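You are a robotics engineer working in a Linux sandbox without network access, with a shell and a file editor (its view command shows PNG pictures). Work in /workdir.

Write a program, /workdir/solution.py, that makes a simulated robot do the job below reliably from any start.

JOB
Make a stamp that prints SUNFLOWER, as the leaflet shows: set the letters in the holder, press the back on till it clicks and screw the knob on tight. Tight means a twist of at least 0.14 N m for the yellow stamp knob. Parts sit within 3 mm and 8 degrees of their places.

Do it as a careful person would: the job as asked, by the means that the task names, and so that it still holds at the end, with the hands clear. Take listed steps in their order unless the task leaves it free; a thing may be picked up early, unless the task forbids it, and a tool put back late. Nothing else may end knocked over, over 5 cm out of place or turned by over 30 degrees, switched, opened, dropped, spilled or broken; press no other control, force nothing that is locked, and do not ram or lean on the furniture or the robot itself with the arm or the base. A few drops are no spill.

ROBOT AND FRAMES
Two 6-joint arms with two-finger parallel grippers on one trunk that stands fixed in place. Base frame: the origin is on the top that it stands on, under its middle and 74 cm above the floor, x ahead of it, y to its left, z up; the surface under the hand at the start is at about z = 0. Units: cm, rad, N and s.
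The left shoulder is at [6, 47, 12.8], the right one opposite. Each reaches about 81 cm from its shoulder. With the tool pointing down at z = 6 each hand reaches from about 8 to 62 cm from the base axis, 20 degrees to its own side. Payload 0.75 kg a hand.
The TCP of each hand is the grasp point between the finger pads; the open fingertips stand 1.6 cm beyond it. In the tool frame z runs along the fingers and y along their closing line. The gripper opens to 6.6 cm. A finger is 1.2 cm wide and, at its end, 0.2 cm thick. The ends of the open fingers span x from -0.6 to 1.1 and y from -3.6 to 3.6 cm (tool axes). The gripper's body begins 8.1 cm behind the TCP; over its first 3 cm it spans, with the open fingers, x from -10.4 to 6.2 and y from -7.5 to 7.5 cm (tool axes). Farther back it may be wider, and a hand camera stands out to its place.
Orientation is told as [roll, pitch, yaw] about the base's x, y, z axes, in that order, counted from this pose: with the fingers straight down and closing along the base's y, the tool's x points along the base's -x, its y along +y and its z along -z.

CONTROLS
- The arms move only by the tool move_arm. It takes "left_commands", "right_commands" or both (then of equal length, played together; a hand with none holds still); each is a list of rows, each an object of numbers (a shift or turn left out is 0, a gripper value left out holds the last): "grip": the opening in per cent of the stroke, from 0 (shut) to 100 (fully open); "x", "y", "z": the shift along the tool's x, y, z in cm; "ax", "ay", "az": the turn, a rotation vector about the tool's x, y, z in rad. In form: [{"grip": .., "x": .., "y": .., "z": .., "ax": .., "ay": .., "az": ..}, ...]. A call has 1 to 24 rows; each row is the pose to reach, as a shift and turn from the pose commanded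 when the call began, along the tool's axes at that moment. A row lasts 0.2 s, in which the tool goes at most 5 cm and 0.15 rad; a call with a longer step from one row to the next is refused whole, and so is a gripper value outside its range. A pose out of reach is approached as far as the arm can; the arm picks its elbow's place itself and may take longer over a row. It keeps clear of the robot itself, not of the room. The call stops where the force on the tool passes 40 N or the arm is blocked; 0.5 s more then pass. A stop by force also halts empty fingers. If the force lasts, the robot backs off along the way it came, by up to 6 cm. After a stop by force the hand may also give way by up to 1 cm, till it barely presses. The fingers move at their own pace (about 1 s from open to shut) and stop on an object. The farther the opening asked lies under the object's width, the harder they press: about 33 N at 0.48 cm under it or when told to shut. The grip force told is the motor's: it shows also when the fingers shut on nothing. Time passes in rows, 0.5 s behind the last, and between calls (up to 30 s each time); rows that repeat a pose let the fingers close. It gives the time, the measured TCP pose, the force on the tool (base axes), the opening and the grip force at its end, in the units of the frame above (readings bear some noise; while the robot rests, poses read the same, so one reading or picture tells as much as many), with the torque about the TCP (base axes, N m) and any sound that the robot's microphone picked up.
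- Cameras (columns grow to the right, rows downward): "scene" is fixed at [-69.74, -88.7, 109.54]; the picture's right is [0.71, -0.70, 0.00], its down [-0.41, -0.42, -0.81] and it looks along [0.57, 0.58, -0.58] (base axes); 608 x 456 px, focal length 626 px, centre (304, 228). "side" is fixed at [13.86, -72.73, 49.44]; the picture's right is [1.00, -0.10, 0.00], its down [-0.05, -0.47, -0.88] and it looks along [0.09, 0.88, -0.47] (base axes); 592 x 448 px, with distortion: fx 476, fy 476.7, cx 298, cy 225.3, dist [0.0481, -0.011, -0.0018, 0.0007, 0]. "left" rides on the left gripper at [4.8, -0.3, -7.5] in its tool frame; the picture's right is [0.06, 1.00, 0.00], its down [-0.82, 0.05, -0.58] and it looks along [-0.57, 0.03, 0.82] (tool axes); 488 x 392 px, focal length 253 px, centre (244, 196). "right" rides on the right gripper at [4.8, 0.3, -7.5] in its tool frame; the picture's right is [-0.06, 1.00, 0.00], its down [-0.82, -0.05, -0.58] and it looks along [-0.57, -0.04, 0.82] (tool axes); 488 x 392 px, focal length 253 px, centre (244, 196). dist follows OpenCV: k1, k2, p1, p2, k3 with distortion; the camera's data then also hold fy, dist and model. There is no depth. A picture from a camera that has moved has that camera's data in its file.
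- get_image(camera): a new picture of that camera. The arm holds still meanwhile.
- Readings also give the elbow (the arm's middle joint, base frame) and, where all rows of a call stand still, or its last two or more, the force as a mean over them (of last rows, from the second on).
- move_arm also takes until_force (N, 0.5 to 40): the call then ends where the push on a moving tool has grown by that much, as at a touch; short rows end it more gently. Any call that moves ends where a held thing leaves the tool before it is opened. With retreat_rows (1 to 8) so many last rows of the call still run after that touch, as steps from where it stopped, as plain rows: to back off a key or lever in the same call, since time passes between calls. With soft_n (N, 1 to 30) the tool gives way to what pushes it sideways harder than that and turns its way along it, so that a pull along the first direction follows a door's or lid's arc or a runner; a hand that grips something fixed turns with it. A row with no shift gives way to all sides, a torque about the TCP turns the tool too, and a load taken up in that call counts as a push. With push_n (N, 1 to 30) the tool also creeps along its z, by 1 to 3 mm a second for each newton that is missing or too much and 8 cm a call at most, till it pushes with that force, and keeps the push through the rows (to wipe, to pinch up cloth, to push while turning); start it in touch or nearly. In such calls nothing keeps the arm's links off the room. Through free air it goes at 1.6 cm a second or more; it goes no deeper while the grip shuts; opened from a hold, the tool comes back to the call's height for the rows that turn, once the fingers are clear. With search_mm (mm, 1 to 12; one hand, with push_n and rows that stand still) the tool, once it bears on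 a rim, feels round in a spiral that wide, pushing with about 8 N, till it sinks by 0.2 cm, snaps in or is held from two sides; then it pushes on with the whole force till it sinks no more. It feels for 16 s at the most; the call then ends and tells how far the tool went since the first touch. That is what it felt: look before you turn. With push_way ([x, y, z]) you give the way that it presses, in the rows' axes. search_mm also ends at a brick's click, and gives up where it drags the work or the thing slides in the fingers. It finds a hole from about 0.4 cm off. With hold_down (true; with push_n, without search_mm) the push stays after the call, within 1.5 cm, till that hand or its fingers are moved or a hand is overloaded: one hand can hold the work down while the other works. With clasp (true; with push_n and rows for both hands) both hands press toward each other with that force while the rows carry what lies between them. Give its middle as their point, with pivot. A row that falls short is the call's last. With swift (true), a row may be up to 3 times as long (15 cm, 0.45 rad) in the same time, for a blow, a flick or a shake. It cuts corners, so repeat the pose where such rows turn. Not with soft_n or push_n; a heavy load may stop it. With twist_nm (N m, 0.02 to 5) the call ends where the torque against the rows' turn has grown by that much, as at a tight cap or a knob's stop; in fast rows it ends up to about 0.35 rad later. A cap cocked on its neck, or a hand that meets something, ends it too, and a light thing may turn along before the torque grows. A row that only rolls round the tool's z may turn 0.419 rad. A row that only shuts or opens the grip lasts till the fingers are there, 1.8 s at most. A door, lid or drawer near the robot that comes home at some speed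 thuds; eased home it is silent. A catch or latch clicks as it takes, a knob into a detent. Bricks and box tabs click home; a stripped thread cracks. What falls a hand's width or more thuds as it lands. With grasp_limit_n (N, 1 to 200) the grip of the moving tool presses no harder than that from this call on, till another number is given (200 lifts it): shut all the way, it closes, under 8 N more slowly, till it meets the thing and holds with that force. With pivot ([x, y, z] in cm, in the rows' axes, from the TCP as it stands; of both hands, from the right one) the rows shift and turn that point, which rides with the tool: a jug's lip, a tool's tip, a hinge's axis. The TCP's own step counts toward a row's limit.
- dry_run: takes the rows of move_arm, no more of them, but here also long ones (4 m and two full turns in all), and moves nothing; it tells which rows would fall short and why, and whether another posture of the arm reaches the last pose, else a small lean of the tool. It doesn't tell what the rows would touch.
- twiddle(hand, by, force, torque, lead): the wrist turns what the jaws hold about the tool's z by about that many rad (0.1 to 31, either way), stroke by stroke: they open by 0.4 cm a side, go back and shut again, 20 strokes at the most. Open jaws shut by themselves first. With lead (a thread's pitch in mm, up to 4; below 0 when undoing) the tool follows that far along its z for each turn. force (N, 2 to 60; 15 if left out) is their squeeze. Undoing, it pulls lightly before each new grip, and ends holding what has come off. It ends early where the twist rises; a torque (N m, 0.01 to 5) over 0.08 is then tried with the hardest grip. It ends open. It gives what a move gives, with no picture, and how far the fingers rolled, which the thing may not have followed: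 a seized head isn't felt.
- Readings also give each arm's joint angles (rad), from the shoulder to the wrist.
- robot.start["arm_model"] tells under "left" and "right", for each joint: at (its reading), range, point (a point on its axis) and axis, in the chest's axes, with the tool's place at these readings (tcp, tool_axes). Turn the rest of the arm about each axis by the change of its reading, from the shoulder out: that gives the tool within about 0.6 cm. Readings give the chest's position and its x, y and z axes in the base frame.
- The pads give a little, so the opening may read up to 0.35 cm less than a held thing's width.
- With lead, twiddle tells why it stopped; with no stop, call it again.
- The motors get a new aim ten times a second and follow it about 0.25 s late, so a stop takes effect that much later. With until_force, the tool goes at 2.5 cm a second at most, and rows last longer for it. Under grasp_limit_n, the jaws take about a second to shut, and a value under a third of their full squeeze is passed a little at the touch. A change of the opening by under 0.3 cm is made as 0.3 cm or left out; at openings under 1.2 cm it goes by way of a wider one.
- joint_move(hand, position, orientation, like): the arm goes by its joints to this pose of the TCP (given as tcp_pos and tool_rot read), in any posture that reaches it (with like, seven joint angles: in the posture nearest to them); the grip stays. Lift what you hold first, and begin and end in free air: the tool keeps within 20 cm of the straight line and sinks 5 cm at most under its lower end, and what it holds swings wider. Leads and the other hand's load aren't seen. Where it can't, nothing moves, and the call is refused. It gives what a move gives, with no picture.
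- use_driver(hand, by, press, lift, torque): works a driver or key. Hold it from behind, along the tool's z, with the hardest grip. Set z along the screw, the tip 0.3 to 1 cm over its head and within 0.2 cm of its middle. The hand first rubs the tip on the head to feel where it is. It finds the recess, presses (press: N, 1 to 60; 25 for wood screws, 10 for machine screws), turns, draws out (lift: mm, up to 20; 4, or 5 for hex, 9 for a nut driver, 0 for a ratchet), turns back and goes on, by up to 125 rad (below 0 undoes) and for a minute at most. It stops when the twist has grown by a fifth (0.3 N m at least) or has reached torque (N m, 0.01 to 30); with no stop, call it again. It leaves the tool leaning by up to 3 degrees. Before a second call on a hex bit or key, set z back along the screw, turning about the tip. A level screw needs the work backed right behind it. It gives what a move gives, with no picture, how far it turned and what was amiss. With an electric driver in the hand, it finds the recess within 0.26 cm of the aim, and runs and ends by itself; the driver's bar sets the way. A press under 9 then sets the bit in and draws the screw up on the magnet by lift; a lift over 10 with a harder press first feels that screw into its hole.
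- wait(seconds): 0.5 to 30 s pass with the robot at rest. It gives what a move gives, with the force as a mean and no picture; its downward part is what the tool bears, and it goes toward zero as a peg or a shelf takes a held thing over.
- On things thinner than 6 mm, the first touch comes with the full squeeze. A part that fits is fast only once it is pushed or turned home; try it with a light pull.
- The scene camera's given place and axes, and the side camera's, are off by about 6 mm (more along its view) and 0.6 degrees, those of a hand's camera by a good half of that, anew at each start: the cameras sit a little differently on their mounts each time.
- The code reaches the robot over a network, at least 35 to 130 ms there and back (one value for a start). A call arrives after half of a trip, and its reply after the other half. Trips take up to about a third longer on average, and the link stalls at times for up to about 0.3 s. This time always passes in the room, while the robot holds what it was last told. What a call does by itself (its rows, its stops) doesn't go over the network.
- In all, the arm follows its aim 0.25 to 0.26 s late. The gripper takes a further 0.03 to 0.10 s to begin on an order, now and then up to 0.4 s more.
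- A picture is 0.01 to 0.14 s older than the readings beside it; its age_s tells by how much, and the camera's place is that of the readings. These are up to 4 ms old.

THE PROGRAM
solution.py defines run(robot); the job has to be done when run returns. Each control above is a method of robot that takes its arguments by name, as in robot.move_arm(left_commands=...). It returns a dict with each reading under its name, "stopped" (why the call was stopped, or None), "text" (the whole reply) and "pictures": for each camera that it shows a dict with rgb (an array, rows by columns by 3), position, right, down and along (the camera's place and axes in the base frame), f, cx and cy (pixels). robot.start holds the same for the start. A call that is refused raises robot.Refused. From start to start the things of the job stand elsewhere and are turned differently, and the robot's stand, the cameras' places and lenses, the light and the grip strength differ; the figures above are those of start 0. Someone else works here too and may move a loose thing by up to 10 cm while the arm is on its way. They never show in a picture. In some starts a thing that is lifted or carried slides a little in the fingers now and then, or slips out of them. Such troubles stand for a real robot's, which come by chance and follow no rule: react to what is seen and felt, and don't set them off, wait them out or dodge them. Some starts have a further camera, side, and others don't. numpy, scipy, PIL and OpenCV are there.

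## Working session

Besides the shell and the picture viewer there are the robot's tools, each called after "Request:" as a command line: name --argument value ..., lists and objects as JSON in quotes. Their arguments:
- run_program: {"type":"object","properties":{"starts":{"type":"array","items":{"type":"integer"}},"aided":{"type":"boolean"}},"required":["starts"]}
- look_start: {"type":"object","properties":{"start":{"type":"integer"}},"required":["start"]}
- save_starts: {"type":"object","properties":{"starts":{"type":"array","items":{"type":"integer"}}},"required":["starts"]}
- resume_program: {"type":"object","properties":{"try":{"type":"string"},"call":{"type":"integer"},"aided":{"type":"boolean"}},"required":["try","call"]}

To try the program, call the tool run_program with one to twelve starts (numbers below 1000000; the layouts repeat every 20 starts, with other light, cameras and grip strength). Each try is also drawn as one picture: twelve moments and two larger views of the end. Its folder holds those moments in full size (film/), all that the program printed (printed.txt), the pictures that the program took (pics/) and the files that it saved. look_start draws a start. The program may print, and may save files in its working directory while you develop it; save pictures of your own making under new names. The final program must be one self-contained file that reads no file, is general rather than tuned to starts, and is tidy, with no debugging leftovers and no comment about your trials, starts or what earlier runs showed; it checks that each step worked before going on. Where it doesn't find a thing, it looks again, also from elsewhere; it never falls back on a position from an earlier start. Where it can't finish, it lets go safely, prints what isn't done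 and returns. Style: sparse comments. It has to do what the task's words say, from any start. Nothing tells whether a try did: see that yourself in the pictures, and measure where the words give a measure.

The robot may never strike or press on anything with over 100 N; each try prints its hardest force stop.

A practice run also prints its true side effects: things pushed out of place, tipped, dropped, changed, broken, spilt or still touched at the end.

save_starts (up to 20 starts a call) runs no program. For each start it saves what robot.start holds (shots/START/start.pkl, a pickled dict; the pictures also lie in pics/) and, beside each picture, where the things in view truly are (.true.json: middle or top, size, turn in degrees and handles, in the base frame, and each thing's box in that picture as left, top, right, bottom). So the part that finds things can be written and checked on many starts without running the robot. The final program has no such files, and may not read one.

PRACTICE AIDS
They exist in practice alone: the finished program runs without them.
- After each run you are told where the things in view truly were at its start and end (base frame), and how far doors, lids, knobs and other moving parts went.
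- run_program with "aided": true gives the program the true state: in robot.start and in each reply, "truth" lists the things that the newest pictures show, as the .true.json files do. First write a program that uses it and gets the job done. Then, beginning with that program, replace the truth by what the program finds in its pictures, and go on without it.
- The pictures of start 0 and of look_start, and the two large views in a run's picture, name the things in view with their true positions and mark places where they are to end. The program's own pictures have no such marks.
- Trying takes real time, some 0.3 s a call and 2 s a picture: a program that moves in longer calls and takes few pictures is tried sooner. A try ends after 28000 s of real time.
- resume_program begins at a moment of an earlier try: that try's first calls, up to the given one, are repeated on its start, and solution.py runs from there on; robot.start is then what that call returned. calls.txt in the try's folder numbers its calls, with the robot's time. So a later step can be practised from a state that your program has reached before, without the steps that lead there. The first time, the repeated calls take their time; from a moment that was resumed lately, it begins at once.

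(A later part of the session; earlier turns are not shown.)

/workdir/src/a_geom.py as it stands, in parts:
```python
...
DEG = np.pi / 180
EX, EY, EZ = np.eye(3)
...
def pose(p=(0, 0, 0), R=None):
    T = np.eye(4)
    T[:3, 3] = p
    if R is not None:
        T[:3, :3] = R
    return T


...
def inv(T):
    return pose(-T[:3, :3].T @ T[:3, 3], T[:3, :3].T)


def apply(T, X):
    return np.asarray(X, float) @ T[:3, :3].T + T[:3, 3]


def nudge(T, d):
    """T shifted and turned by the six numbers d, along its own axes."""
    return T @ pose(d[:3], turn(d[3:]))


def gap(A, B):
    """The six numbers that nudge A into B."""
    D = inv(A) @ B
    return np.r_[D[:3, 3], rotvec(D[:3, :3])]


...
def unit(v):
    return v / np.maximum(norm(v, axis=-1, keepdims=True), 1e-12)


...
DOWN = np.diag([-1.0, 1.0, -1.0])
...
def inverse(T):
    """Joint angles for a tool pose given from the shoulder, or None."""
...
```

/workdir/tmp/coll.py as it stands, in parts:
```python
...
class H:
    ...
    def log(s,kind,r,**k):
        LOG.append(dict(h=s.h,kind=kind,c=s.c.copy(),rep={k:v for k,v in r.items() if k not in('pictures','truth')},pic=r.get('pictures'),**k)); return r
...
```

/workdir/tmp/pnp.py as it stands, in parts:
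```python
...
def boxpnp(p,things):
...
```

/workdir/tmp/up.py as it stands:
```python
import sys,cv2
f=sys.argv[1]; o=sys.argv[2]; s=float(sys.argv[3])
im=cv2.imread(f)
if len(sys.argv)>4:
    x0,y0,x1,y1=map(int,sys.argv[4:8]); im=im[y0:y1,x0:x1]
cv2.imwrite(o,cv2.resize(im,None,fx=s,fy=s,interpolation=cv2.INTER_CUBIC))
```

```bash
cd /workdir; cat > tmp/fr.py <<'E'
import sys,pickle; sys.path.insert(0,'src')
from a_geom import *
np.set_printoptions(precision=2,suppress=True,linewidth=170)
def rd(rep,h): return pose(rep[h+'_tcp_pos'],Rotation.from_euler('xyz',rep[h+'_tool_rot']).as_matrix()@DOWN)
MOUNT={}
for run in ('003_start0','003_start17'):
  st,L=pickle.load(open(f'runs/{run}/log.pkl','rb'))
  for h,sg in(('left',-1),('right',1)):
    S=pose((6,-47*sg,12.8)); rows=[]; qp=None; creep=[]; M=[]; dq=[]
    for e in L:
        if e['h']!=h: continue
        if e['kind']=='pic':
            p=e['pic'][h]; C=pose(p['position'],np.c_[p['right'],p['down'],p['along']])
            if kind=='wait': M.append(gap(np.eye(4),inv(T)@C))
            continue
        kind=e['kind']; T=rd(e['rep'],h); q=inverse(inv(S)@T); qc=inverse(inv(S)@e['c'])
        j=np.array(e['rep'][h+'_joint angles']); dq.append(q-j[[0,1,3,4,5,6]]*[sg,1,1,sg,1,sg])
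        if kind=='wait': creep.append(q-qp)
        elif qp is not None: rows.append(np.r_[qc-qcp,q-qp,q-qc,q])
        qp=q; qcp=qc
    rows=np.array(rows)*1000; print(run,h,'ik-read',np.mean(dq,0)*1000,np.std(dq,0)*1000,'creep',np.std(creep,0)*1000)
    print(' mount',np.mean(M,0).round(4).tolist(),np.std(M,0)*10)
    for j in range(6):
        up=rows[:,6+j]>4; dn=rows[:,6+j]<-4
        print('  j',j,'up %.1f±%.1f dn %.1f±%.1f  range %.1f %.1f'%(rows[up,12+j].mean(),rows[up,12+j].std(),rows[dn,12+j].mean(),rows[dn,12+j].std(),rows[:,12+j].min(),rows[:,12+j].max()))
    if run=='003_start0' and h=='left':
        for r in rows[6:26]: print(' | '.join('%6.1f %6.1f %5.1f'%(r[j],r[6+j],r[12+j]) for j in range(6)))
E
python3 tmp/fr.py
```

```text
003_start0 left ik-read [ 0.03 -0.12 -0.2   0.4   0.07 -0.89] [0.75 0.83 1.14 0.83 1.12 1.07] creep [1.07 1.38 2.38 1.06 2.47 1.5 ]
 mount [4.7658, -0.3061, -7.4521, -0.4907, -0.4614, 1.459] [0.3  0.4  0.21 0.01 0.01 0.01]
  j 0 up -3.6±2.2 dn 2.9±1.3  range -9.5 5.0
  j 1 up 2.4±3.7 dn 35.0±7.1  range -5.7 48.6
  j 2 up -1.8±3.7 dn 14.7±4.1  range -7.2 21.8
  j 3 up -2.3±2.1 dn 4.9±3.2  range -6.4 10.0
  j 4 up -5.1±3.1 dn 3.0±3.5  range -10.7 8.0
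  j 5 up -3.8±3.2 dn 3.7±2.7  range -11.8 8.0
   0.0    0.2   2.3 |    0.0    0.1   4.9 |    0.0   -0.8   6.2 |    0.0   -0.3  -3.1 |    0.0    3.5   2.8 |    0.0    0.3   4.6
-391.8 -390.2   3.8 |  606.7  605.1   3.3 | -828.1 -817.4  16.8 |  189.5  186.7  -5.9 |  -17.1  -16.0   3.9 | -238.0 -242.7  -0.0
  -6.0   -7.2   2.1 |  -56.0  -19.1  43.0 |   85.5   85.4  10.3 |  -17.1   -7.3   4.5 |  -16.6  -27.0  -7.0 |   -8.9   -6.8   0.5
  26.4   23.1  -1.6 |  104.4   64.1   1.3 | -195.1 -183.3  21.8 |  -10.9  -13.6  -1.2 |   80.6   72.7  -7.5 |   40.1   36.8  -2.8
 -23.8  -20.1   2.1 |  -40.3    1.9  43.5 |  140.3  117.5  -1.0 |    9.8    9.1  -1.9 | -104.2  -93.3   3.5 |  -48.1  -46.5  -1.3
 621.7  617.7  -1.9 | -616.2 -625.8  33.9 |  862.2  860.9  -2.3 | -309.9 -306.8   1.2 |  -60.8  -61.2   3.0 | 1979.5 1976.7  -4.2
 155.4  147.9  -9.5 | -154.0 -158.5  29.4 |  215.6  214.1  -3.7 |  -77.5  -68.6  10.0 |  -15.2  -15.1   3.2 |  494.9  487.3 -11.8
   1.7    5.8  -2.0 |  -31.4  -32.8  26.7 |   25.4   26.0  -0.8 |  -17.9  -21.7   6.2 |  -18.5  -18.6   2.7 |   16.9   16.3  -8.9
  -8.2   -1.0   5.0 |   11.4   -1.3  13.1 |  -16.8    1.0  18.5 |    3.6   -2.2   0.4 |   15.1    2.6 -10.5 |   -5.0    8.4   4.5
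  33.5   26.2  -2.2 |   73.2   55.9  -4.2 |  -22.8  -24.5  16.9 |   -3.2   -1.3   2.3 |   -4.3    6.5   0.3 |   16.2   10.7  -1.1
-204.3 -200.5   1.5 |  262.3  266.5   0.0 | -390.1 -392.0  15.0 |  -81.9  -79.9   4.3 |  105.0  100.3  -4.5 | -1942.5 -1940.0   1.4
-112.3 -110.7   3.2 |  144.3  146.0   1.8 | -214.5 -214.9  14.6 |  -45.1  -43.5   5.8 |   57.8   58.9  -3.4 | -1068.4 -1065.1   4.7
 -16.2  -15.3   4.0 |   31.3   28.3  -1.1 |  -21.7  -17.5  18.1 |   12.4    9.1   1.5 |    8.0    4.4  -7.4 |  -18.3  -18.6   2.4
  31.4   23.8  -3.7 |   33.0   35.7   2.8 |  -39.9  -42.7  13.5 |  -31.5  -23.6   9.5 |  -17.0   -4.2   6.0 |   55.1   48.4  -4.6
  -8.0   -2.7   1.5 |  -67.3  -26.6  43.5 |   96.7   76.0  -7.2 |   15.2    8.4   2.7 |  -31.6  -33.5   4.1 |   10.5   13.8  -1.4
-160.4 -157.8   4.2 |  114.9   74.8   3.4 |   26.9   34.0  -0.1 |  143.5  137.7  -3.2 |  102.8   95.5  -3.2 | -1017.5 -1010.9   5.2
 -41.1  -39.6   4.7 |   37.3   35.9   1.7 |  -59.8  -44.9  16.9 |    6.9    5.0  -4.8 |    6.4    4.2  -6.6 |  -27.1  -28.2   3.3
  32.4   25.6  -3.1 |  -42.3   -3.2  41.7 |   83.9   72.0   0.8 |    6.6   10.5  -1.0 |  -25.3  -19.9   1.8 |   11.7    7.6  -2.3
  22.4   20.7  -4.8 |   -4.6   -5.8  40.4 |    4.7    4.4   0.5 |  -16.1   -7.6   7.5 |   11.2    3.2  -6.1 |   29.3   26.3  -5.3
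  91.7   93.9  -2.6 |   86.9   53.0   6.5 | -339.8 -326.2  14.2 |  155.2  146.1  -1.6 |  101.1  107.5   0.3 | 1876.6 1876.6  -5.3
003_start0 right ik-read [ 0.14 -0.14 -0.17 -0.25  0.35  1.06] [0.69 0.75 1.05 1.06 1.19 1.12] creep [0.95 1.2  2.5  1.41 1.88 1.91]
 mount [4.7536, 0.3253, -7.5144, -0.4694, -0.4976, 1.574] [0.62 0.76 0.26 0.01 0.01 0.01]
  j 0 up -3.0±1.3 dn 4.0±1.8  range -5.5 7.5
  j 1 up 2.4±2.1 dn 35.8±9.7  range -2.8 44.9
  j 2 up -2.5±2.7 dn 15.2±3.2  range -9.5 23.3
  j 3 up -4.1±3.3 dn 3.4±2.8  range -10.0 9.4
  j 4 up -4.2±2.8 dn 5.0±3.6  range -12.1 14.8
  j 5 up -3.6±3.5 dn 5.8±2.8  range -9.4 10.4
003_start17 left ik-read [-0.04 -0.17  0.06  0.32 -0.25 -0.89] [0.78 0.9  1.57 1.16 1.25 1.19] creep [1.24 1.1  1.91 1.52 1.31 2.36]
 mount [4.7619, -0.282, -7.4367, -0.4904, -0.4616, 1.4598] [0.3  0.46 0.18 0.01 0.01 0.01]
  j 0 up -2.0±2.6 dn 3.5±2.5  range -6.4 9.2
  j 1 up 0.6±3.0 dn 31.0±6.4  range -5.3 48.1
  j 2 up -4.0±2.3 dn 17.7±5.1  range -7.8 31.7
  j 3 up -3.5±2.1 dn 2.2±3.2  range -8.3 8.7
  j 4 up -5.6±3.7 dn 4.5±3.3  range -14.0 9.2
  j 5 up -2.5±4.6 dn 4.7±3.9  range -9.1 10.8
003_start17 right ik-read [-0.03 -0.11 -0.11 -0.08 -0.07  0.9 ] [0.7  0.82 0.93 0.98 1.11 1.1 ] creep [0.85 1.85 3.32 1.15 2.58 1.65]
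 mount [4.7563, 0.2672, -7.5281, -0.4692, -0.4982, 1.5747] [0.73 0.9  0.21 0.01 0.01 0.01]
  j 0 up -3.4±2.0 dn 2.3±4.1  range -15.8 7.2
  j 1 up 1.3±3.0 dn 30.1±8.1  range -4.7 42.2
  j 2 up -1.5±3.5 dn 17.3±4.1  range -5.9 25.6
  j 3 up -3.7±2.6 dn 3.9±2.2  range -8.6 12.2
  j 4 up -7.2±2.3 dn 3.1±3.2  range -11.0 8.0
  j 5 up -3.7±3.2 dn 3.9±4.2  range -12.8 9.8
```

```bash
cd /workdir; cat > tmp/fr2.py <<'E'
import sys,pickle; sys.path.insert(0,'src')
from a_geom import *
np.set_printoptions(precision=2,suppress=True,linewidth=170)
def rd(rep,h): return pose(rep[h+'_tcp_pos'],Rotation.from_euler('xyz',rep[h+'_tool_rot']).as_matrix()@DOWN)
MOUNT={'left':nudge(np.eye(4),np.array([4.76,-.3,-7.45,-0.4905,-0.4615,1.4594])),'right':nudge(np.eye(4),np.array([4.755,.3,-7.52,-0.4693,-0.4979,1.5743]))}
st,L=pickle.load(open(f'runs/003_start0/log.pkl','rb'))
h='left'; sg=-1; S=pose((6,47,12.8)); n=0
for e in L:
    if e['h']!=h: continue
    qc=inverse(inv(S)@e['c'])
    n+=1
    if n>42: break
    if e['kind']=='pic':
        p=e['pic'][h]; C=pose(p['position'],Rotation.from_matrix(np.c_[p['right'],p['down'],p['along']]).as_matrix())
        T=C@inv(MOUNT[h]); q=inverse(inv(S)@T); print('pic      ',(q-qc)*1000,' '*40,(T[:3,3]-e['c'][:3,3])*10)
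    else:
        T=rd(e['rep'],h); q=inverse(inv(S)@T); j=np.array(e['rep'][h+'_joint angles'])[[0,1,3,4,5,6]]*[sg,1,1,sg,1,sg]
        print(e['kind'],'%5.1f'%e['rep']['time'],(q-qc)*1000,(j-qc)*1000,(T[:3,3]-e['c'][:3,3])*10,e['rep'][h+'_width'])
E
python3 tmp/fr2.py
```

```text
move   3.6 [ 3.55  8.24 -5.71 -2.25  0.78  6.37] [ 3.29  7.81 -4.93 -3.    0.53  7.29] [ 1.6 -0.8  0.1] 6.6
joint   9.1 [ 4.01 -5.71 21.01 -2.35 -2.05  2.32] [ 5.75 -6.25 20.2  -3.   -1.54  5.75] [-2.3  4.4 -4.3] 6.6
move  10.0 [ 4.38 -4.22 18.62 -3.56 -2.73  4.81] [ 3.75 -3.25 18.2  -3.   -3.54  5.75] [-1.9  3.7 -4.1] 6.6
wait  11.1 [ 3.84 -3.53 17.16 -2.78 -2.57  4.18] [ 3.75 -3.25 17.2  -3.   -3.54  3.75] [-1.7  3.4 -3.9] 6.6
pic       [ 3.91 -2.87 17.75 -2.46 -3.54  3.7 ]                                          [-1.57  3.38 -4.3 ]
move  12.2 [ 3.12  3.39 10.25 -2.34 -0.39  3.42] [ 3.75  3.75 10.2  -3.    0.46  5.75] [-0.8  2.  -4.2] 4.6
wait  13.3 [ 2.99  4.03  8.85 -2.34  0.37  3.29] [ 3.75  3.75 10.2  -3.    0.46  5.75] [-0.7  1.8 -4. ] 4.6
pic       [ 4.19  3.72  8.38 -2.67  1.12  4.39]                                          [-0.47  2.06 -3.75]
move  14.6 [ 2.71  3.3   9.02 -2.34  0.94  3.01] [ 3.75  3.75  8.2  -3.    2.46  5.75] [-0.9  1.9 -3.8] 2.99
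wait  15.7 [ 2.71  3.19  8.14 -2.34  1.92  3.01] [ 1.75  3.75  8.2  -3.    3.46  5.75] [-0.9  1.9 -3.5] 2.99
pic       [ 3.55  4.4   6.36 -2.59  3.61  4.03]                                          [-0.61  1.92 -3.38]
move  16.8 [ 2.57  3.94  7.58 -3.22 -2.64  4.95] [ 1.75  3.75  6.2  -3.   -1.54  3.75] [-0.4  0.9 -3.6] 1.61
wait  17.8 [ 2.16  4.03  7.81 -3.23 -2.97  4.54] [ 1.75  3.75  8.2  -3.   -1.54  3.75] [-0.5  0.8 -3.7] 1.61
pic       [ 2.07  4.12  7.23 -2.23 -1.28  3.03]                                          [-0.49  1.06 -3.55]
move  18.9 [ 2.03  4.74  7.   -2.78 -0.68  4.37] [ 1.75  3.75  8.2  -3.    0.46  3.75] [-0.6  1.  -3.7] 0.0
wait  20.0 [ 2.03  4.74  7.   -2.78 -0.68  4.37] [ 1.75  3.75  6.2  -3.    0.46  3.75] [-0.6  1.  -3.7] 0.0
pic       [ 1.82  4.49  6.6  -2.21  0.41  2.86]                                          [-0.66  1.14 -3.49]
move  21.7 [ 2.26  4.87  6.21 -3.11  2.79  4.64] [ 1.75  5.75  6.2  -3.    3.46  3.75] [-0.9  1.4 -3.5] 6.6
move  25.6 [ 3.79  3.26 16.83 -5.92  3.86 -0.  ] [ 4.51  3.08 17.27 -6.49  3.54  0.77] [ 0.03  3.47 -7.96] 6.6
wait  26.7 [ 3.29  6.03 10.44 -5.29  3.43 -1.58] [ 2.51  6.08 10.27 -6.49  3.54  0.77] [ 0.23  2.17 -7.26] 6.6
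pic       [ 3.62  5.43 10.55 -4.85  4.2  -0.14]                                          [ 0.43  2.45 -6.98]
move  27.8 [ 2.08 42.96 10.33  4.47 -7.    0.53] [ 1.54 43.08  8.76  3.6  -5.86  2.71] [  2.39  -1.35 -26.27] 6.6
wait  29.4 [ 1.69 41.57 10.02  1.52  0.42  0.4 ] [ 1.54 43.08  8.76  0.6   1.14  2.71] [  1.29  -0.15 -25.77] 6.6
pic       [ 2.3  41.4  11.01  1.31  0.65  1.59]                                          [  1.5    0.17 -26.03]
move  30.7 [-1.57  1.34 21.82 -1.21 -7.45 -2.85] [-1.85  1.72 22.87 -0.52 -8.43 -2.35] [-1.51  1.11 -7.88] 6.6
pic       [-0.81  3.15 20.59 -0.88 -8.26 -2.54]                                          [-0.92  0.83 -8.43]
move  31.6 [ 2.12 43.51 -0.99 -1.87  3.48 -1.34] [ 0.97 44.02 -0.44 -2.31  3.8   0.7 ] [  1.15  -1.02 -24.12] 6.6
pic       [ 1.23 42.7   4.62  0.6   0.75 -2.33]                                          [  0.99  -0.56 -25.38]
move  36.5 [-1.95 33.89 -2.27  1.16  3.04 -4.16] [-2.76 35.2  -2.65  2.56  3.58 -4.84] [  0.93  -1.38 -11.26] 6.6
move  38.1 [ -9.45  29.39  -3.72   9.98   3.15 -11.77] [-10.2   30.25  -3.2   10.03   2.78 -10.72] [ 0.42 -1.29 -7.88] 6.6
wait  39.2 [-6.08 28.09 -1.37 10.01  2.79 -8.26] [-6.2  28.25 -2.2  10.03  2.78 -7.72] [ 0.52 -0.19 -8.18] 6.6
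pic       [-4.47 29.73 -2.02 10.81  2.35 -6.78]                                          [ 1.16  0.16 -8.51]
move  40.1 [-1.99 26.7  -0.78  6.25  2.68 -8.87] [-2.89 26.67 -0.59  6.97  3.26 -8.58] [ 0.82  0.19 -7.72] 6.6
wait  41.6 [-2.22 25.85  0.75  6.21  1.98 -8.94] [-2.89 26.67  0.41  6.97  2.26 -8.58] [ 0.52  0.29 -7.92] 6.6
pic       [-0.93 27.46  0.29  7.6   1.33 -8.02]                                          [ 1.14  0.66 -8.31]
move  42.9 [  5.01  13.13  18.54   0.37 -10.54   4.47] [ 3.33 13.29 17.25  1.33 -9.87  4.42] [-0.92  2.43 -9.26] 6.6
pic       [  6.32  16.92  15.57   2.14 -10.36   4.98]                                          [ 0.25  2.56 -9.56]
move  44.2 [-2.24 -4.16 16.87  2.27  0.25 -1.06] [-3.14 -3.88 18.04  3.51 -0.55 -2.81] [-4.46  2.17 -3.66] 6.6
pic       [-1.73 -1.68 15.29  4.66 -0.59 -2.6 ]                                          [-3.58  2.39 -4.06]
move  48.9 [ 1.52  0.04 14.96  4.29 -4.51  1.44] [ 0.12 -1.17 15.1   4.44 -3.59  2.66] [-1.01  2.74 -4.73] 6.6
move  51.7 [ 3.2   1.75 14.58  5.8  -3.39  4.67] [ 4.46  1.57 16.63  4.5  -4.36  6.02] [ 0.39  3.22 -5.55] 6.6
wait  52.8 [ 3.15  1.9  13.92  4.81 -3.73  2.7 ] [ 2.46  1.57 14.63  4.5  -4.36  4.02] [ 0.39  2.92 -5.35] 6.6
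```

```bash
cd /workdir; cat > tmp/fg.py <<'E'
import pickle,cv2,numpy as np
st,L=pickle.load(open(f'runs/003_start0/log.pkl','rb'))
P=[e['pic']['right']['rgb'] for e in L if e['kind']=='pic' and e['h']=='right']
med=np.median(np.array(P[5:]),0).astype(np.uint8)
out=[]
for im in (med,P[1],P[2],P[3]):
    im=(255*(im[...,::-1]/255.)**.6).astype(np.uint8)
    im=cv2.resize(im[120:],None,fx=2,fy=2,interpolation=cv2.INTER_CUBIC)
    for x in range(0,488,20): cv2.line(im,(x*2,0),(x*2,6),(0,0,255)); (x%40==0) and cv2.putText(im,str(x),(x*2-10,18),0,.35,(0,0,255))
    for y in range(120,392,20): cv2.putText(im,'- '+str(y),(0,(y-120)*2+4),0,.35,(0,0,255))
    out.append(im)
cv2.imwrite('tmp/a.png',np.vstack([np.hstack(out[:2]),np.hstack(out[2:])]))
E
python3 tmp/fg.py; python3 tmp/up.py runs/002_start0/pics/017_side.png tmp/b.png 4 270 60 480 300
```

```text
(no output)
```

View /workdir/tmp/a.png

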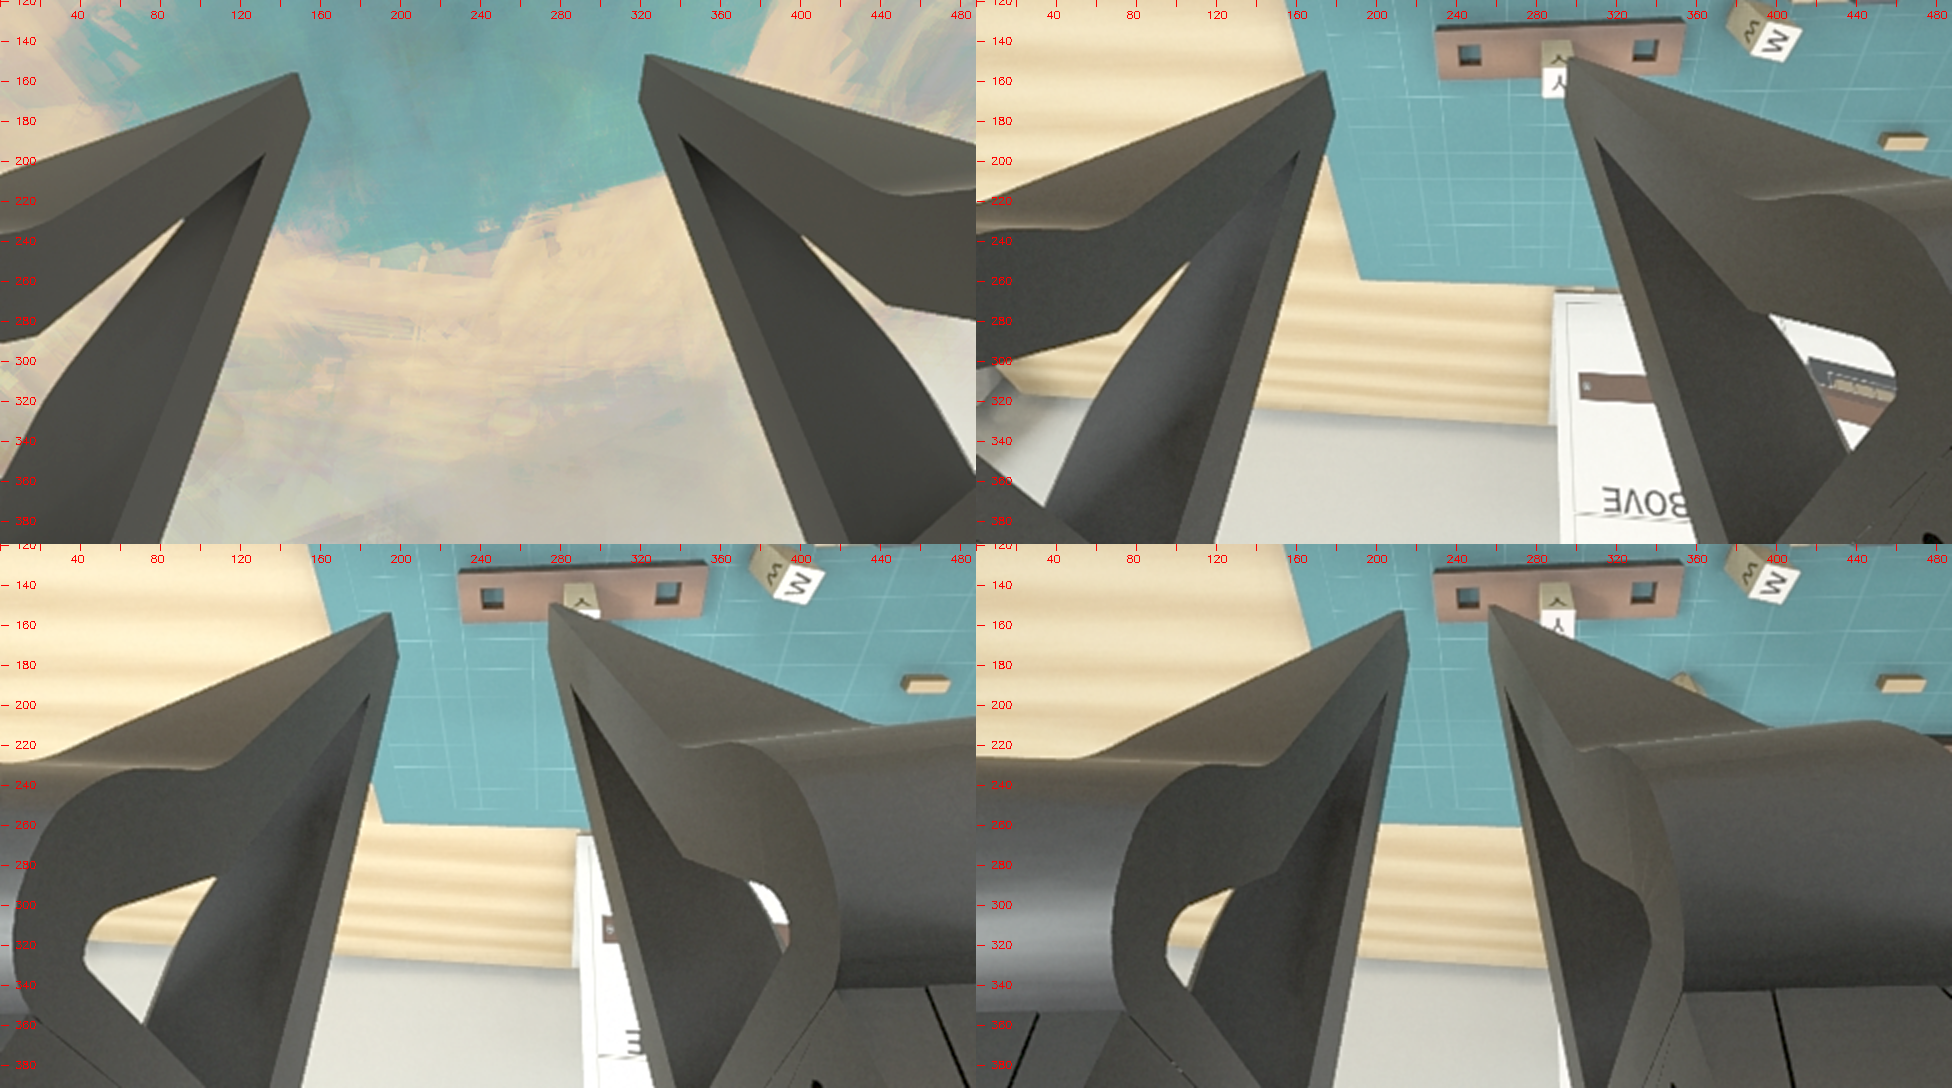

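View /workdir/tmp/b.png

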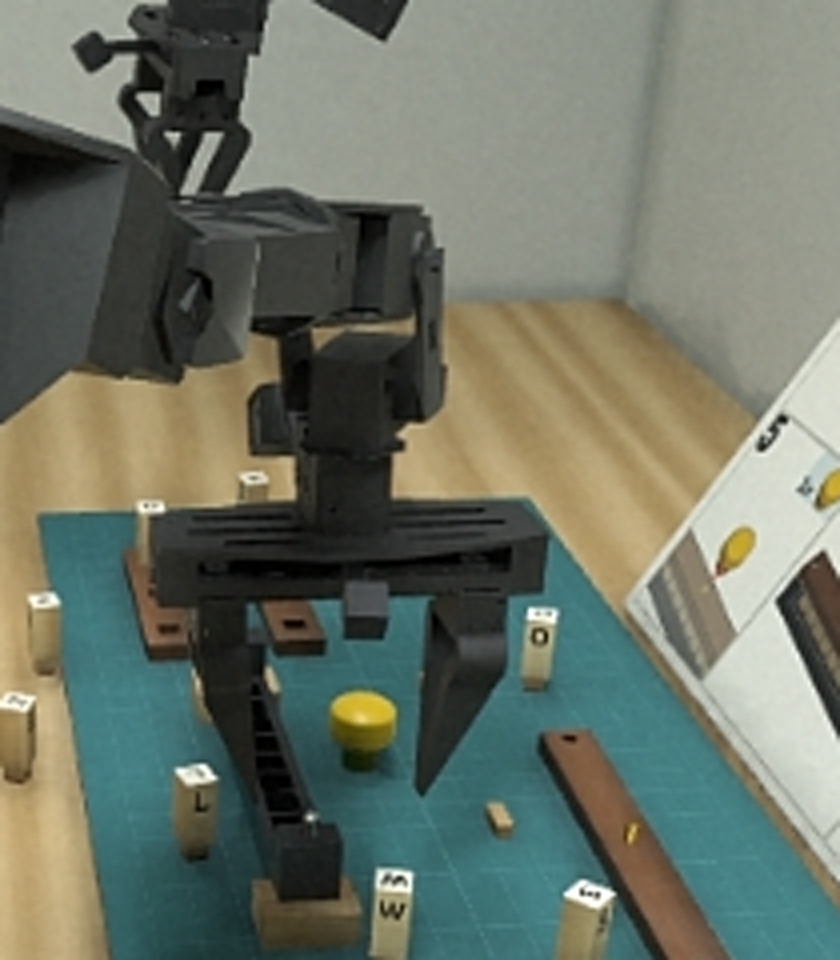

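```bash
cd /workdir; cat > tmp/tri.py <<'E'
import sys; sys.path.insert(0,'src')
from a_geom import *
from scipy.optimize import least_squares
np.set_printoptions(precision=2,suppress=True)
M=nudge(np.eye(4),np.array([4.755,.3,-7.52,-0.4693,-0.4979,1.5743]))
pts={'tipnear':[(6.6,-1,148,156),(6.6,1,323,147),(4.6,-1,174,155),(4.6,1,298,148),(2.99,-1,195,154),(2.99,1,277,149),(1.61,-1,213,153),(1.61,1,259,150)],
'tipfar':[(6.6,-1,155,178),(6.6,1,319,170),(4.6,-1,179.5,177),(4.6,1,294.5,170),(2.99,-1,199,176),(2.99,1,274,171),(1.61,-1,216.5,175),(1.61,1,256.5,172)],
'knee':[(6.6,1,440,217),(4.6,1,385,219),(2.99,1,340,221),(1.61,1,301,223),(4.6,-1,62,234),(2.99,-1,108,232),(1.61,-1,148,230)],
'kneeout':[(2.99,1,436,210),(1.61,1,398,212),(2.99,-1,15,229),(1.61,-1,55,227)],
'hole':[(6.6,-1,132,196),(6.6,1,340,187),(4.6,-1,161,195),(4.6,1,310,188),(2.99,-1,185,194),(2.99,1,286,190)],
'base':[(2.99,1,417,342),(1.61,1,353,344),(1.61,-1,75,353)]}
def res(x):
    r=[]
    for i,(k,v) in enumerate(pts.items()):
        for w,s,u,vv in v:
            X=x[3*i+1:3*i+4]; c=apply(inv(M),[X[0],s*(X[1]+w/2)+x[0],X[2]]); r+=list(c[:2]/c[2]*253.4+[244,196]-[u,vv])
    return r
s=least_squares(res,np.r_[0,np.tile([1,0,0],len(pts))]); print(s.x[0],dict(zip(pts,s.x[1:].reshape(-1,3))),np.abs(s.fun).max())
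# far inner edge at the picture's bottom
for w,a,b in((6.6,80,403),(1.61,176,298)): print(w,b-a)
d=(6.6-1.61)*253.4/(323-122); print('depth',d,'extra half gap',(323*d/253.4-6.6)/2, apply(M,np.array([-5,195,253.4])*d/253.4))
E
python3 tmp/tri.py
```

```text
-0.2827672410106241 {'tipnear': array([0.56, 0.09, 1.48]), 'tipfar': array([-0.27, -0.02,  1.21]), 'knee': array([ 1.69,  0.6 , -4.09]), 'kneeout': array([ 1.85,  2.26, -4.08]), 'hole': array([ 0.03,  0.19, -0.51]), 'base': array([ 1.57,  0.87, -6.1 ])} 3.714109673922735
6.6 323
1.61 122
depth 6.290875621890547 extra half gap 0.7093781094527358 [-2.8  -0.28 -5.16]
```

```bash
cd /workdir; cat > src/b_shapes.py <<'E'


# ------------------------------------------------------------------ shapes

MAT, WOOD, DARK, WHITE, YELLOW, ANY = range(6)


def corners(x, y, z):
    return np.array(list(itertools.product(x, y, z)), float)


def block(cx, cy, sx, sy, z0, z1):
    return corners((cx - sx / 2, cx + sx / 2), (cy - sy / 2, cy + sy / 2), (z0, z1))


def lathe(cx, cy, profile, sides=16):
    a = np.arange(sides) * 2 * np.pi / sides
    return np.array([(cx + r * np.cos(t), cy + r * np.sin(t), z) for r, z in profile for t in a])


def spread(a, b, step):
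    n = max(1, int(norm(b - a) / step))
    return a + (b - a) * ((np.arange(n) + 0.5) / n)[:, None]


class Shape:
    """Convex solids (vertices, stuff), with points strewn along their edges and printed lines."""

    def __init__(self, solids, lines=(), step=0.08):
        self.solids = solids
        self.stuff = np.array([stuff for _, stuff in solids])
        self.centres = np.array([(v.min(0) + v.max(0)) / 2 for v, _ in solids])
        self.radii = np.array([norm(v - c, axis=1).max() for (v, _), c in zip(solids, self.centres)])
        faces, edges = [], [(np.array(a, float), np.array(b, float), EZ, EZ, -1) for a, b in lines]
        for i, (v, _) in enumerate(solids):
            hull = ConvexHull(v)
            eq = hull.equations
            faces.append(eq[np.unique(eq.round(5) + 0.0, axis=0, return_index=True)[1]])
            for f, others in enumerate(hull.neighbors):
                for g in others:
                    if f < g and eq[f, :3] @ eq[g, :3] < 0.9999:
                        a, b = np.intersect1d(hull.simplices[f], hull.simplices[g])
                        edges.append((v[a], v[b], eq[f, :3], eq[g, :3], i))
        most = max(map(len, faces))
        self.planes = np.array([np.r_[f, np.repeat(f[:1], most - len(f), 0)] for f in faces])
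        rows = []
        for a, b, n1, n2, owner in edges:
            p = spread(a, b, step)
            to_end = np.minimum(norm(p - a, axis=1), norm(p - b, axis=1))
            if owner >= 0 and len(faces[owner]) > 12:
                to_end[:] = 9
            rows.append(np.c_[p, to_end, np.tile(np.r_[(b - a) / len(p), n1, n2, owner], (len(p), 1))])
        rows = np.vstack(rows)
        self.points, self.to_end, self.steps = rows[:, :3], rows[:, 3], rows[:, 4:7]
        self.n1, self.n2, self.owner = rows[:, 7:10], rows[:, 10:13], rows[:, 13].astype(int)

    def cast(self, origin, rays):
        """First hits of rays: which rays, their depth, the solid and the face's normal."""
        c = self.centres - origin
        along = unit(rays) @ c.T
        ray, solid = np.nonzero((c * c).sum(1) - np.maximum(along, 0) ** 2 < self.radii ** 2)
        height = (self.planes[..., :3] @ origin + self.planes[..., 3])[solid]
        slope = np.einsum('npk,nk->np', self.planes[solid, :, :3], rays[ray])
        t = -height / np.where(slope == 0, 1e-12, slope)
        enter = np.where(slope < 0, t, -np.inf)
        face, depth = enter.argmax(1), enter.max(1)
        hit = np.nonzero((depth > 0) & (depth < np.where(slope >= 0, t, np.inf).min(1)))[0]
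        hit = hit[np.argsort(depth[hit])]
        hit = hit[np.unique(ray[hit], return_index=True)[1]]
        return ray[hit], depth[hit], solid[hit], self.planes[solid[hit], face[hit], :3]

    def distance(self, points):
        """A lower bound of each point's distance from the shape, negative inside it."""
        out = norm(points[:, None] - self.centres, axis=2) - self.radii
        i, s = np.nonzero(out < 3)
        inside = np.einsum('npk,nk->np', self.planes[s, :, :3], points[i]) + self.planes[s, :, 3]
        out[i, s] = np.maximum(out[i, s], inside.max(1))
        return out.min(1)


class Thing:
    def __init__(self, name, shape, T):
        self.name, self.shape, self.T = name, shape, T
E
cat > src/d_vision.py <<'E'


# ------------------------------------------------------------------ vision

def ramp(v, low, high):
    return np.clip((v - low) / (high - low), 0, 1)


def sample(image, uv):
    points = uv.reshape(-1, 2).astype(np.float32)
    padded = np.zeros((len(points) // 1024 + 1, 1024, 2), np.float32)
    padded.reshape(-1, 2)[:len(points)] = points
    out = cv2.remap(image, padded, None, cv2.INTER_LINEAR, borderMode=cv2.BORDER_REPLICATE)
    return out.reshape((-1,) + image.shape[2:])[:len(points)].reshape(uv.shape[:-1] + image.shape[2:])


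class View:
    """A picture, its camera's pose T and, per pixel, how well the colour suits each stuff."""

    def __init__(self, picture):
        axes = np.c_[picture['right'], picture['down'], picture['along']]
        self.told = pose(picture['position'], Rotation.from_matrix(axes).as_matrix())
        self.T = self.told
        self.f, self.centre = picture['f'], np.array([picture['cx'], picture['cy']]) - 0.5
        self.size = np.array(picture['rgb'].shape[1::-1])
        self.rgb = cv2.GaussianBlur(picture['rgb'].astype(np.float32), (0, 0), 0.6)
        self.fingers = []
        red, green, blue = np.log(self.rgb + 8).transpose(2, 0, 1)
        mat = ramp(green - red, 0.2, 0.42)
        warm = ramp(red - blue, 0.1, 0.3) * ramp(red - green, -0.12, -0.02)
        grey = (1 - ramp(red - blue, 0.2, 0.4)) * (1 - mat)
        dark = np.maximum(grey * (1 - ramp(green, 4.8, 5.2)), 1 - ramp(green, 3.5, 4.0))
        white = grey * ramp(green, 4.5, 5.0)
        yellow = ramp(green - blue, 0.55, 0.85)
        self.suits = np.dstack([mat, warm, dark, white, yellow, np.full_like(mat, 0.7)]).astype(np.float32)

    def project(self, X):
        c = apply(inv(self.T), X)
        return c[..., :2] / np.maximum(c[..., 2:], 0.1) * self.f + self.centre, c[..., 2]

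    def rays(self, uv):
        d = (np.asarray(uv, float) - self.centre) / self.f
        return np.concatenate([d, np.ones(d.shape[:-1] + (1,))], -1) @ self.T[:3, :3].T

    def at_height(self, uv, z):
        d = self.rays(uv)
        return self.T[:3, 3] + d * (z - self.T[2, 3]) / np.minimum(d[..., 2:], -1e-3)

    def inside(self, uv, margin=3):
        return ((uv > margin) & (uv < self.size - 1 - margin)).all(-1)

    def hand(self):
        return [Thing('finger', f.shape, self.T @ f.T) for f in self.fingers]

    def cast(self, uv, things):
        """What the pixels show: depth, index of the thing (-1 for none), stuff and normal."""
        rays = self.rays(uv)
        depth, which = np.full(len(uv), 1e3), np.full(len(uv), -1)
        stuff, normal = np.full(len(uv), ANY), np.zeros((len(uv), 3))
        for i, thing in enumerate(things):
            R = thing.T[:3, :3]
            ray, d, solid, n = thing.shape.cast(apply(inv(thing.T), self.T[:3, 3]), rays @ R)
            near = d < depth[ray]
            ray = ray[near]
            depth[ray], which[ray] = d[near], i
            stuff[ray], normal[ray] = thing.shape.stuff[solid[near]], n[near] @ R.T
        return depth, which, stuff, normal


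Edges = namedtuple('Edges', 'points across sides lit line')
Marks = namedtuple('Marks', 'points across uv weight')


def pick(rows, keep):
    return type(rows)(*(column[keep] for column in rows))


def visible_edges(view, thing, scene, spacing=5.0):
    """Points of the thing at which the picture should show an edge, and what lies on either side."""
    s = thing.shape
    X = apply(thing.T, s.points)
    uv, depth = view.project(X)
    eye = apply(inv(thing.T), view.T[:3, 3]) - s.points
    front1, front2 = (eye * s.n1).sum(1) > 0, (eye * s.n2).sum(1) > 0
    sharp = (s.n1 * s.n2).sum(1) < 0.7
    keep = np.nonzero((depth > 1) & view.inside(uv, 4)
                      & ((front1 != front2) | front1 & (sharp | (s.owner < 0))))[0]
    run = view.project(X[keep] + s.steps[keep] @ thing.T[:3, :3].T)[0] - uv[keep]
    length = norm(run, axis=1)
    line = s.owner[keep] < 0
    count = np.cumsum(length / np.where(line, 2.5 * spacing, spacing)).astype(int)
    chosen = (np.diff(count, prepend=0) > 0) & (s.to_end[keep] * length / norm(s.steps[keep], axis=1) > 2)
    keep, line, across = keep[chosen], line[chosen], unit(run[chosen])[:, ::-1] * [1, -1]
    uv, depth = uv[keep], depth[keep]
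    things = [thing] + [t for t in scene if t is not thing] + view.hand()
    probes = uv[:, None] + np.array([-2.5, -0.3, 0.3, 2.5])[:, None] * across[:, None]
    d, which, stuff, normal = (a.reshape((len(uv), 4) + a.shape[1:])
                               for a in view.cast(probes.reshape(-1, 2), things))
    slack = 0.05 + 0.012 * depth
    free = (d[:, 1:3].min(1) > depth - slack) & (d.min(1) > depth - 8 * slack)
    own = ((which[:, 1:3] == 0) & (abs(d[:, 1:3] - depth[:, None]) < slack[:, None])).any(1)
    bent = (normal[:, 1] * normal[:, 2]).sum(1) < 0.8
    change = stuff[:, 1] != stuff[:, 2]
    clean = (stuff[:, 0] == stuff[:, 1]) & (stuff[:, 2] == stuff[:, 3])
    clean &= change | ((normal[:, ::2] * normal[:, 1::2]).sum(2).min(1) > 0.8)
    apart = abs(d[:, 1] - d[:, 2]) > 0.5
    ok = free & own & clean & np.where(line, (stuff == MAT).all(1), change | bent | apart)
    lit = np.where(change, 0, normal[:, 2, 2] - normal[:, 1, 2])
    return pick(Edges(s.points[keep], across, stuff[:, 1:3], lit, line), ok)


def find_marks(view, thing, edges, reach):
    """Searches the picture across each expected edge, up to reach pixels to either side."""
    uv = view.project(apply(thing.T, edges.points))[0]
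    offsets = np.arange(-2 * np.ceil(reach) - 5, 2 * np.ceil(reach) + 6) / 2
    grid = uv[:, None] + offsets[:, None] * edges.across[:, None]
    side = edges.across[:, ::-1] * [1, -1] * np.where(edges.line, 2.4, 0.8)[:, None]
    profile = np.mean([sample(view.rgb, grid + k * side[:, None]) for k in range(-2, 3)], 0)
    suits = np.concatenate([sample(view.suits[..., :3].copy(), grid), sample(view.suits[..., 3:].copy(), grid)], 2)
    rows = np.arange(len(uv))
    rise = profile[:, 6:-2] - profile[:, 2:-6]
    light = profile.mean(2)
    ridge = 3 * (light[:, 4:-4] - np.maximum(light[:, 8:], light[:, :-8]) / 2
                 - (light[:, 8:] + light[:, :-8]) / 4)
    strength = np.where(edges.line[:, None], ridge, norm(rise, axis=2))
    fit = (0.1 + suits[rows, :-8, edges.sides[:, 0]]) * (0.1 + suits[rows, 8:, edges.sides[:, 1]]) / 1.21
    fit *= np.where(edges.lit[:, None] * rise.sum(2) < -0.3 * norm(rise, axis=2), 0.35, 1)
    left, mid, right = strength[:, :-2], strength[:, 1:-1], strength[:, 2:]
    scale = np.where(edges.line, 8, 25)[:, None]
    quality = np.where((mid >= left) & (mid > right) & (mid > 4), fit[:, 1:-1] * mid / (abs(mid) + scale), 0)
    quality *= view.inside(grid[:, 5:-5], 2)
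    best = (quality * np.exp(-0.5 * (offsets[5:-5] / reach) ** 2)).argmax(1)
    a, b, c = left[rows, best], mid[rows, best], right[rows, best]
    shift = offsets[5:-5][best] + 0.25 * np.clip((a - c) / np.minimum(a - 2 * b + c, -1e-6), -1, 1)
    return Marks(edges.points, edges.across, uv + shift[:, None] * edges.across, quality[rows, best])


def misfit(view, thing, marks):
    """Pixel residuals of the marks and their derivatives by nudges of the camera and of the thing."""
    D = inv(view.T) @ thing.T
    c = apply(D, marks.points)
    xy = c[:, :2] / c[:, 2:]
    residual = ((xy * view.f + view.centre - marks.uv) * marks.across).sum(1)
    g = np.c_[marks.across, -(marks.across * xy).sum(1)] * view.f / c[:, 2:]
    h = g @ D[:3, :3]
    return residual, -np.c_[g, np.cross(c, g)], np.c_[h, np.cross(marks.points, h)]


def trust(residual, marks, width):
    return marks.weight * np.maximum(1 - (residual / width) ** 2, 0) ** 2


def sigmas(shift, angle):
    return np.diag(1 / np.r_[np.broadcast_to(shift, 3), np.broadcast_to(angle, 3) * DEG] ** 2)


PIXEL_SIGMA = 0.8


def align(movers, sightings, reaches):
    """Fits the poses of views and things to the edges in the pictures.

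    movers: (view or thing, prior pose, prior information). sightings: (view, thing, scene).
    Returns the information on the movers and, per sighting, the share of edges found and their number.
    """
    slot = {id(m[0]): slice(6 * i, 6 * i + 6) for i, m in enumerate(movers)}
    for reach in reaches:
        found = []
        for view, thing, scene in sightings:
            edges = visible_edges(view, thing, scene, 5.0 if thing.shape.radii.max() > 5 else 3.0)
            if reach > 6:
                edges = pick(edges, edges.sides[:, 0] != edges.sides[:, 1])
            found.append(find_marks(view, thing, edges, reach))
        for width in np.geomspace(1.5 * reach, max(1.2, 0.4 * reach), 5):
            H, b, shares = np.zeros((6 * len(movers),) * 2), np.zeros(6 * len(movers)), []
            for mover, prior, info in movers:
                s = slot[id(mover)]
                H[s, s] += info
                b[s] += info @ gap(mover.T, prior)
            for (view, thing, _), marks in zip(sightings, found):
                residual, *derivatives = misfit(view, thing, marks)
                J = np.zeros((len(residual), len(b)))
                for owner, derivative in zip((view, thing), derivatives):
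                    if id(owner) in slot:
                        J[:, slot[id(owner)]] = derivative
                w = trust(residual, marks, width) / max(PIXEL_SIGMA, 0.25 * width) ** 2
                H += J.T * w @ J
                b -= J.T @ (w * residual)
                good = (marks.weight > 0.1) & (abs(residual) < 1)
                shares.append((good.sum() / max(len(good), 1), good.sum()))
            step = np.linalg.solve(H, b)
            for mover, _, _ in movers:
                mover.T = nudge(mover.T, step[slot[id(mover)]])
    return H, np.array(shares)
E
cat > tmp/dev.py <<'E'
import sys,pickle,json,glob,time
np=None
def load(*names):
    g=sys._getframe(1).f_globals
    for n in names: exec(compile(open(n).read(),n,'exec'),g)
import numpy as np,cv2
np.set_printoptions(precision=3,suppress=True,linewidth=170)
E
cat > tmp/model0.py <<'E'
DIM=dict(top=.9,rx=2.8,ry=12.6,rz=1.8,rh=1.3,restx=.9,resty=2.1,restz=1.7,rest0=3.0,rest1=-2.0,rest2=10.,cx=4.2,cy0=8.0,cy1=10.9,cz=2.7,cin=1.35,cend=10.05,
 hw=2.6,hl=20.,hz0=1.75,hz=3.9,post=8.5,pz=5.7,sx=1.6,sy=1.6,pitch=1.8,pinr=.3,pinz=6.5,piny=9.2,hx=-7.5,hy=0.,bx=32.,by=72.,gz=.9)
def board_solids(D):
    d=type('d',(),D)
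    s=[(corners((-80,32),(-90,90),(-1,0)),WOOD),(block(0,0,d.bx,d.by,0,d.top-.1),WOOD),(block(0,0,d.bx,d.by,d.top-.1,d.top),MAT)]
    for x in(-10,-3):
        for y in(-21.5,21.5):
            for sg in(-1,1): s.append((corners((x+sg*d.rh/2,x+sg*d.rx/2),(y-d.ry/2,y+d.ry/2),(d.top,d.rz)),WOOD))
            ys=[-d.ry/2]+[c+k*d.rh/2 for c in(-4.5,0,4.5) for k in(-1,1)]+[d.ry/2]
            for a,b in zip(ys[::2],ys[1::2]): s.append((corners((x-d.rh/2,x+d.rh/2),(y+a,y+b),(d.top,d.rz)),WOOD))
    for y in(d.rest1,d.rest2): s.append((block(d.rest0,y,d.restx,d.resty,d.top,d.restz),WOOD))
    for sg in(-1,1):
        s.append((corners((-7.5-d.cx/2,-7.5+d.cx/2),(sg*d.cend,sg*d.cy1),(d.top,d.cz)),WOOD))
        for k in(-1,1): s.append((corners((-7.5+k*d.cin,-7.5+k*d.cx/2),(sg*d.cy0,sg*d.cend),(d.top,d.cz)),WOOD))
    for sg in(-1,1):
        s.append((corners((d.hx+sg*d.sx/2,d.hx+sg*d.hw/2),(d.hy-d.post,d.hy+d.post),(d.hz0,d.hz)),DARK))
        s.append((corners((d.hx-d.hw/2,d.hx+d.hw/2),(d.hy+sg*d.post,d.hy+sg*d.hl/2),(d.hz0,d.pz)),DARK))
        s.append((lathe(d.hx,d.hy+sg*d.piny,[(d.pinr,d.pz),(d.pinr,d.pinz)],12),ANY))
    ys=[-d.post]+[c*d.pitch+k*d.sy/2 for c in range(-4,5) for k in(-1,1)]+[d.post]
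    for a,b in zip(ys[::2],ys[1::2]): s.append((corners((d.hx-d.sx/2,d.hx+d.sx/2),(d.hy+a,d.hy+b),(d.hz0,d.hz)),DARK))
    return s
def board_shape(D):
    z=D['gz']
    return Shape(board_solids(D),[((x,-34,z),(x,34,z)) for x in range(-14,15,2)]+[((-14,y,z),(14,y,z)) for y in range(-34,35,2)],step=.12)
FD=dict(x0=.56,x1=-.4,t=.12,kx=1.7,ky=.6,kz=-4.1,ko=2.26,fx=-2.8,fy=.7)
def finger_solids(F,s):
    d=type('d',(),F)
    tip=[(d.x0,0,1.6),(d.x0,d.t,1.6),(d.x1,0,1.6),(d.x1,d.t,1.6)]
    w=np.array(tip+[(d.kx,d.ky,d.kz),(d.kx,d.ko,d.kz),(d.fx,d.fy,-5.2),(d.fx,2.6,-5.2)])
    base=corners((-3,2.3),(.6,3.3),(-4.25,-6.8))
    return [(w*[1,s,1],DARK),(base*[1,s,1],ANY)]
FING={s:Shape(finger_solids(FD,s)) for s in(-1,1)}
MOUNT={'left':nudge(np.eye(4),np.array([4.76,-.3,-7.45,-0.4905,-0.4615,1.4594])),'right':nudge(np.eye(4),np.array([4.755,.3,-7.52,-0.4693,-0.4979,1.5743]))}
def fingers(mount,w): return [Thing('finger',FING[s],inv(mount)@pose((0,s*w/2,0))) for s in(-1,1)]
def draw(view,things,scene,s=2,reach=2):
    im=cv2.resize(view.rgb[...,::-1].clip(0,255).astype(np.uint8),None,fx=s,fy=s,interpolation=cv2.INTER_CUBIC)
    for t in things:
        e=visible_edges(view,t,scene,3); m=find_marks(view,t,e,reach); r=misfit(view,t,m)[0]
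        uv=view.project(apply(t.T,e.points))[0]
        for p,w,q in zip(uv,m.weight,r):
            cv2.circle(im,tuple(((p+.5)*s*16-8).astype(int).tolist()),16,(0,255,0) if w>.1 and abs(q)<.5 else (0,255,255) if w>.1 and abs(q)<1 else (0,0,255),-1,cv2.LINE_AA,4)
    return im
E
cat > tmp/t1.py <<'E'
from dev import *
load('src/a_geom.py','src/b_shapes.py','src/d_vision.py','tmp/model0.py')
from pnp import boxpnp
board=Thing('board',board_shape(DIM),np.eye(4)); out=[]
for s,c in((0,'right'),(2,'left')):
    d=pickle.load(open(f'shots/{s}/start.pkl','rb'))
    R,t,r=boxpnp(d['pictures'][c],json.load(open(f'shots/{s}/pics/000_{c}.true.json'))['things'])
    v=View(d['pictures'][c]); v.T=pose(t-[36.5,3,0],R); v.fingers=fingers(MOUNT[c],6.6)
    t=time.time(); T0=v.T
    print(align([(v,v.T,sigmas(2,4))],[(v,board,[])],(8,5,3,2))[1],time.time()-t,gap(T0,v.T))
    out.append(draw(v,[board],[]))
cv2.imwrite('tmp/a.png',np.hstack(out))
E
python3 tmp/t1.py
```

```text
[[  0.724 631.   ]] 0.12337708473205566 [ 0.171  0.184  0.377  0.012 -0.005  0.002]
[[  0.574 564.   ]] 0.11411333084106445 [-0.863 -0.922  0.025 -0.029  0.025  0.014]
```

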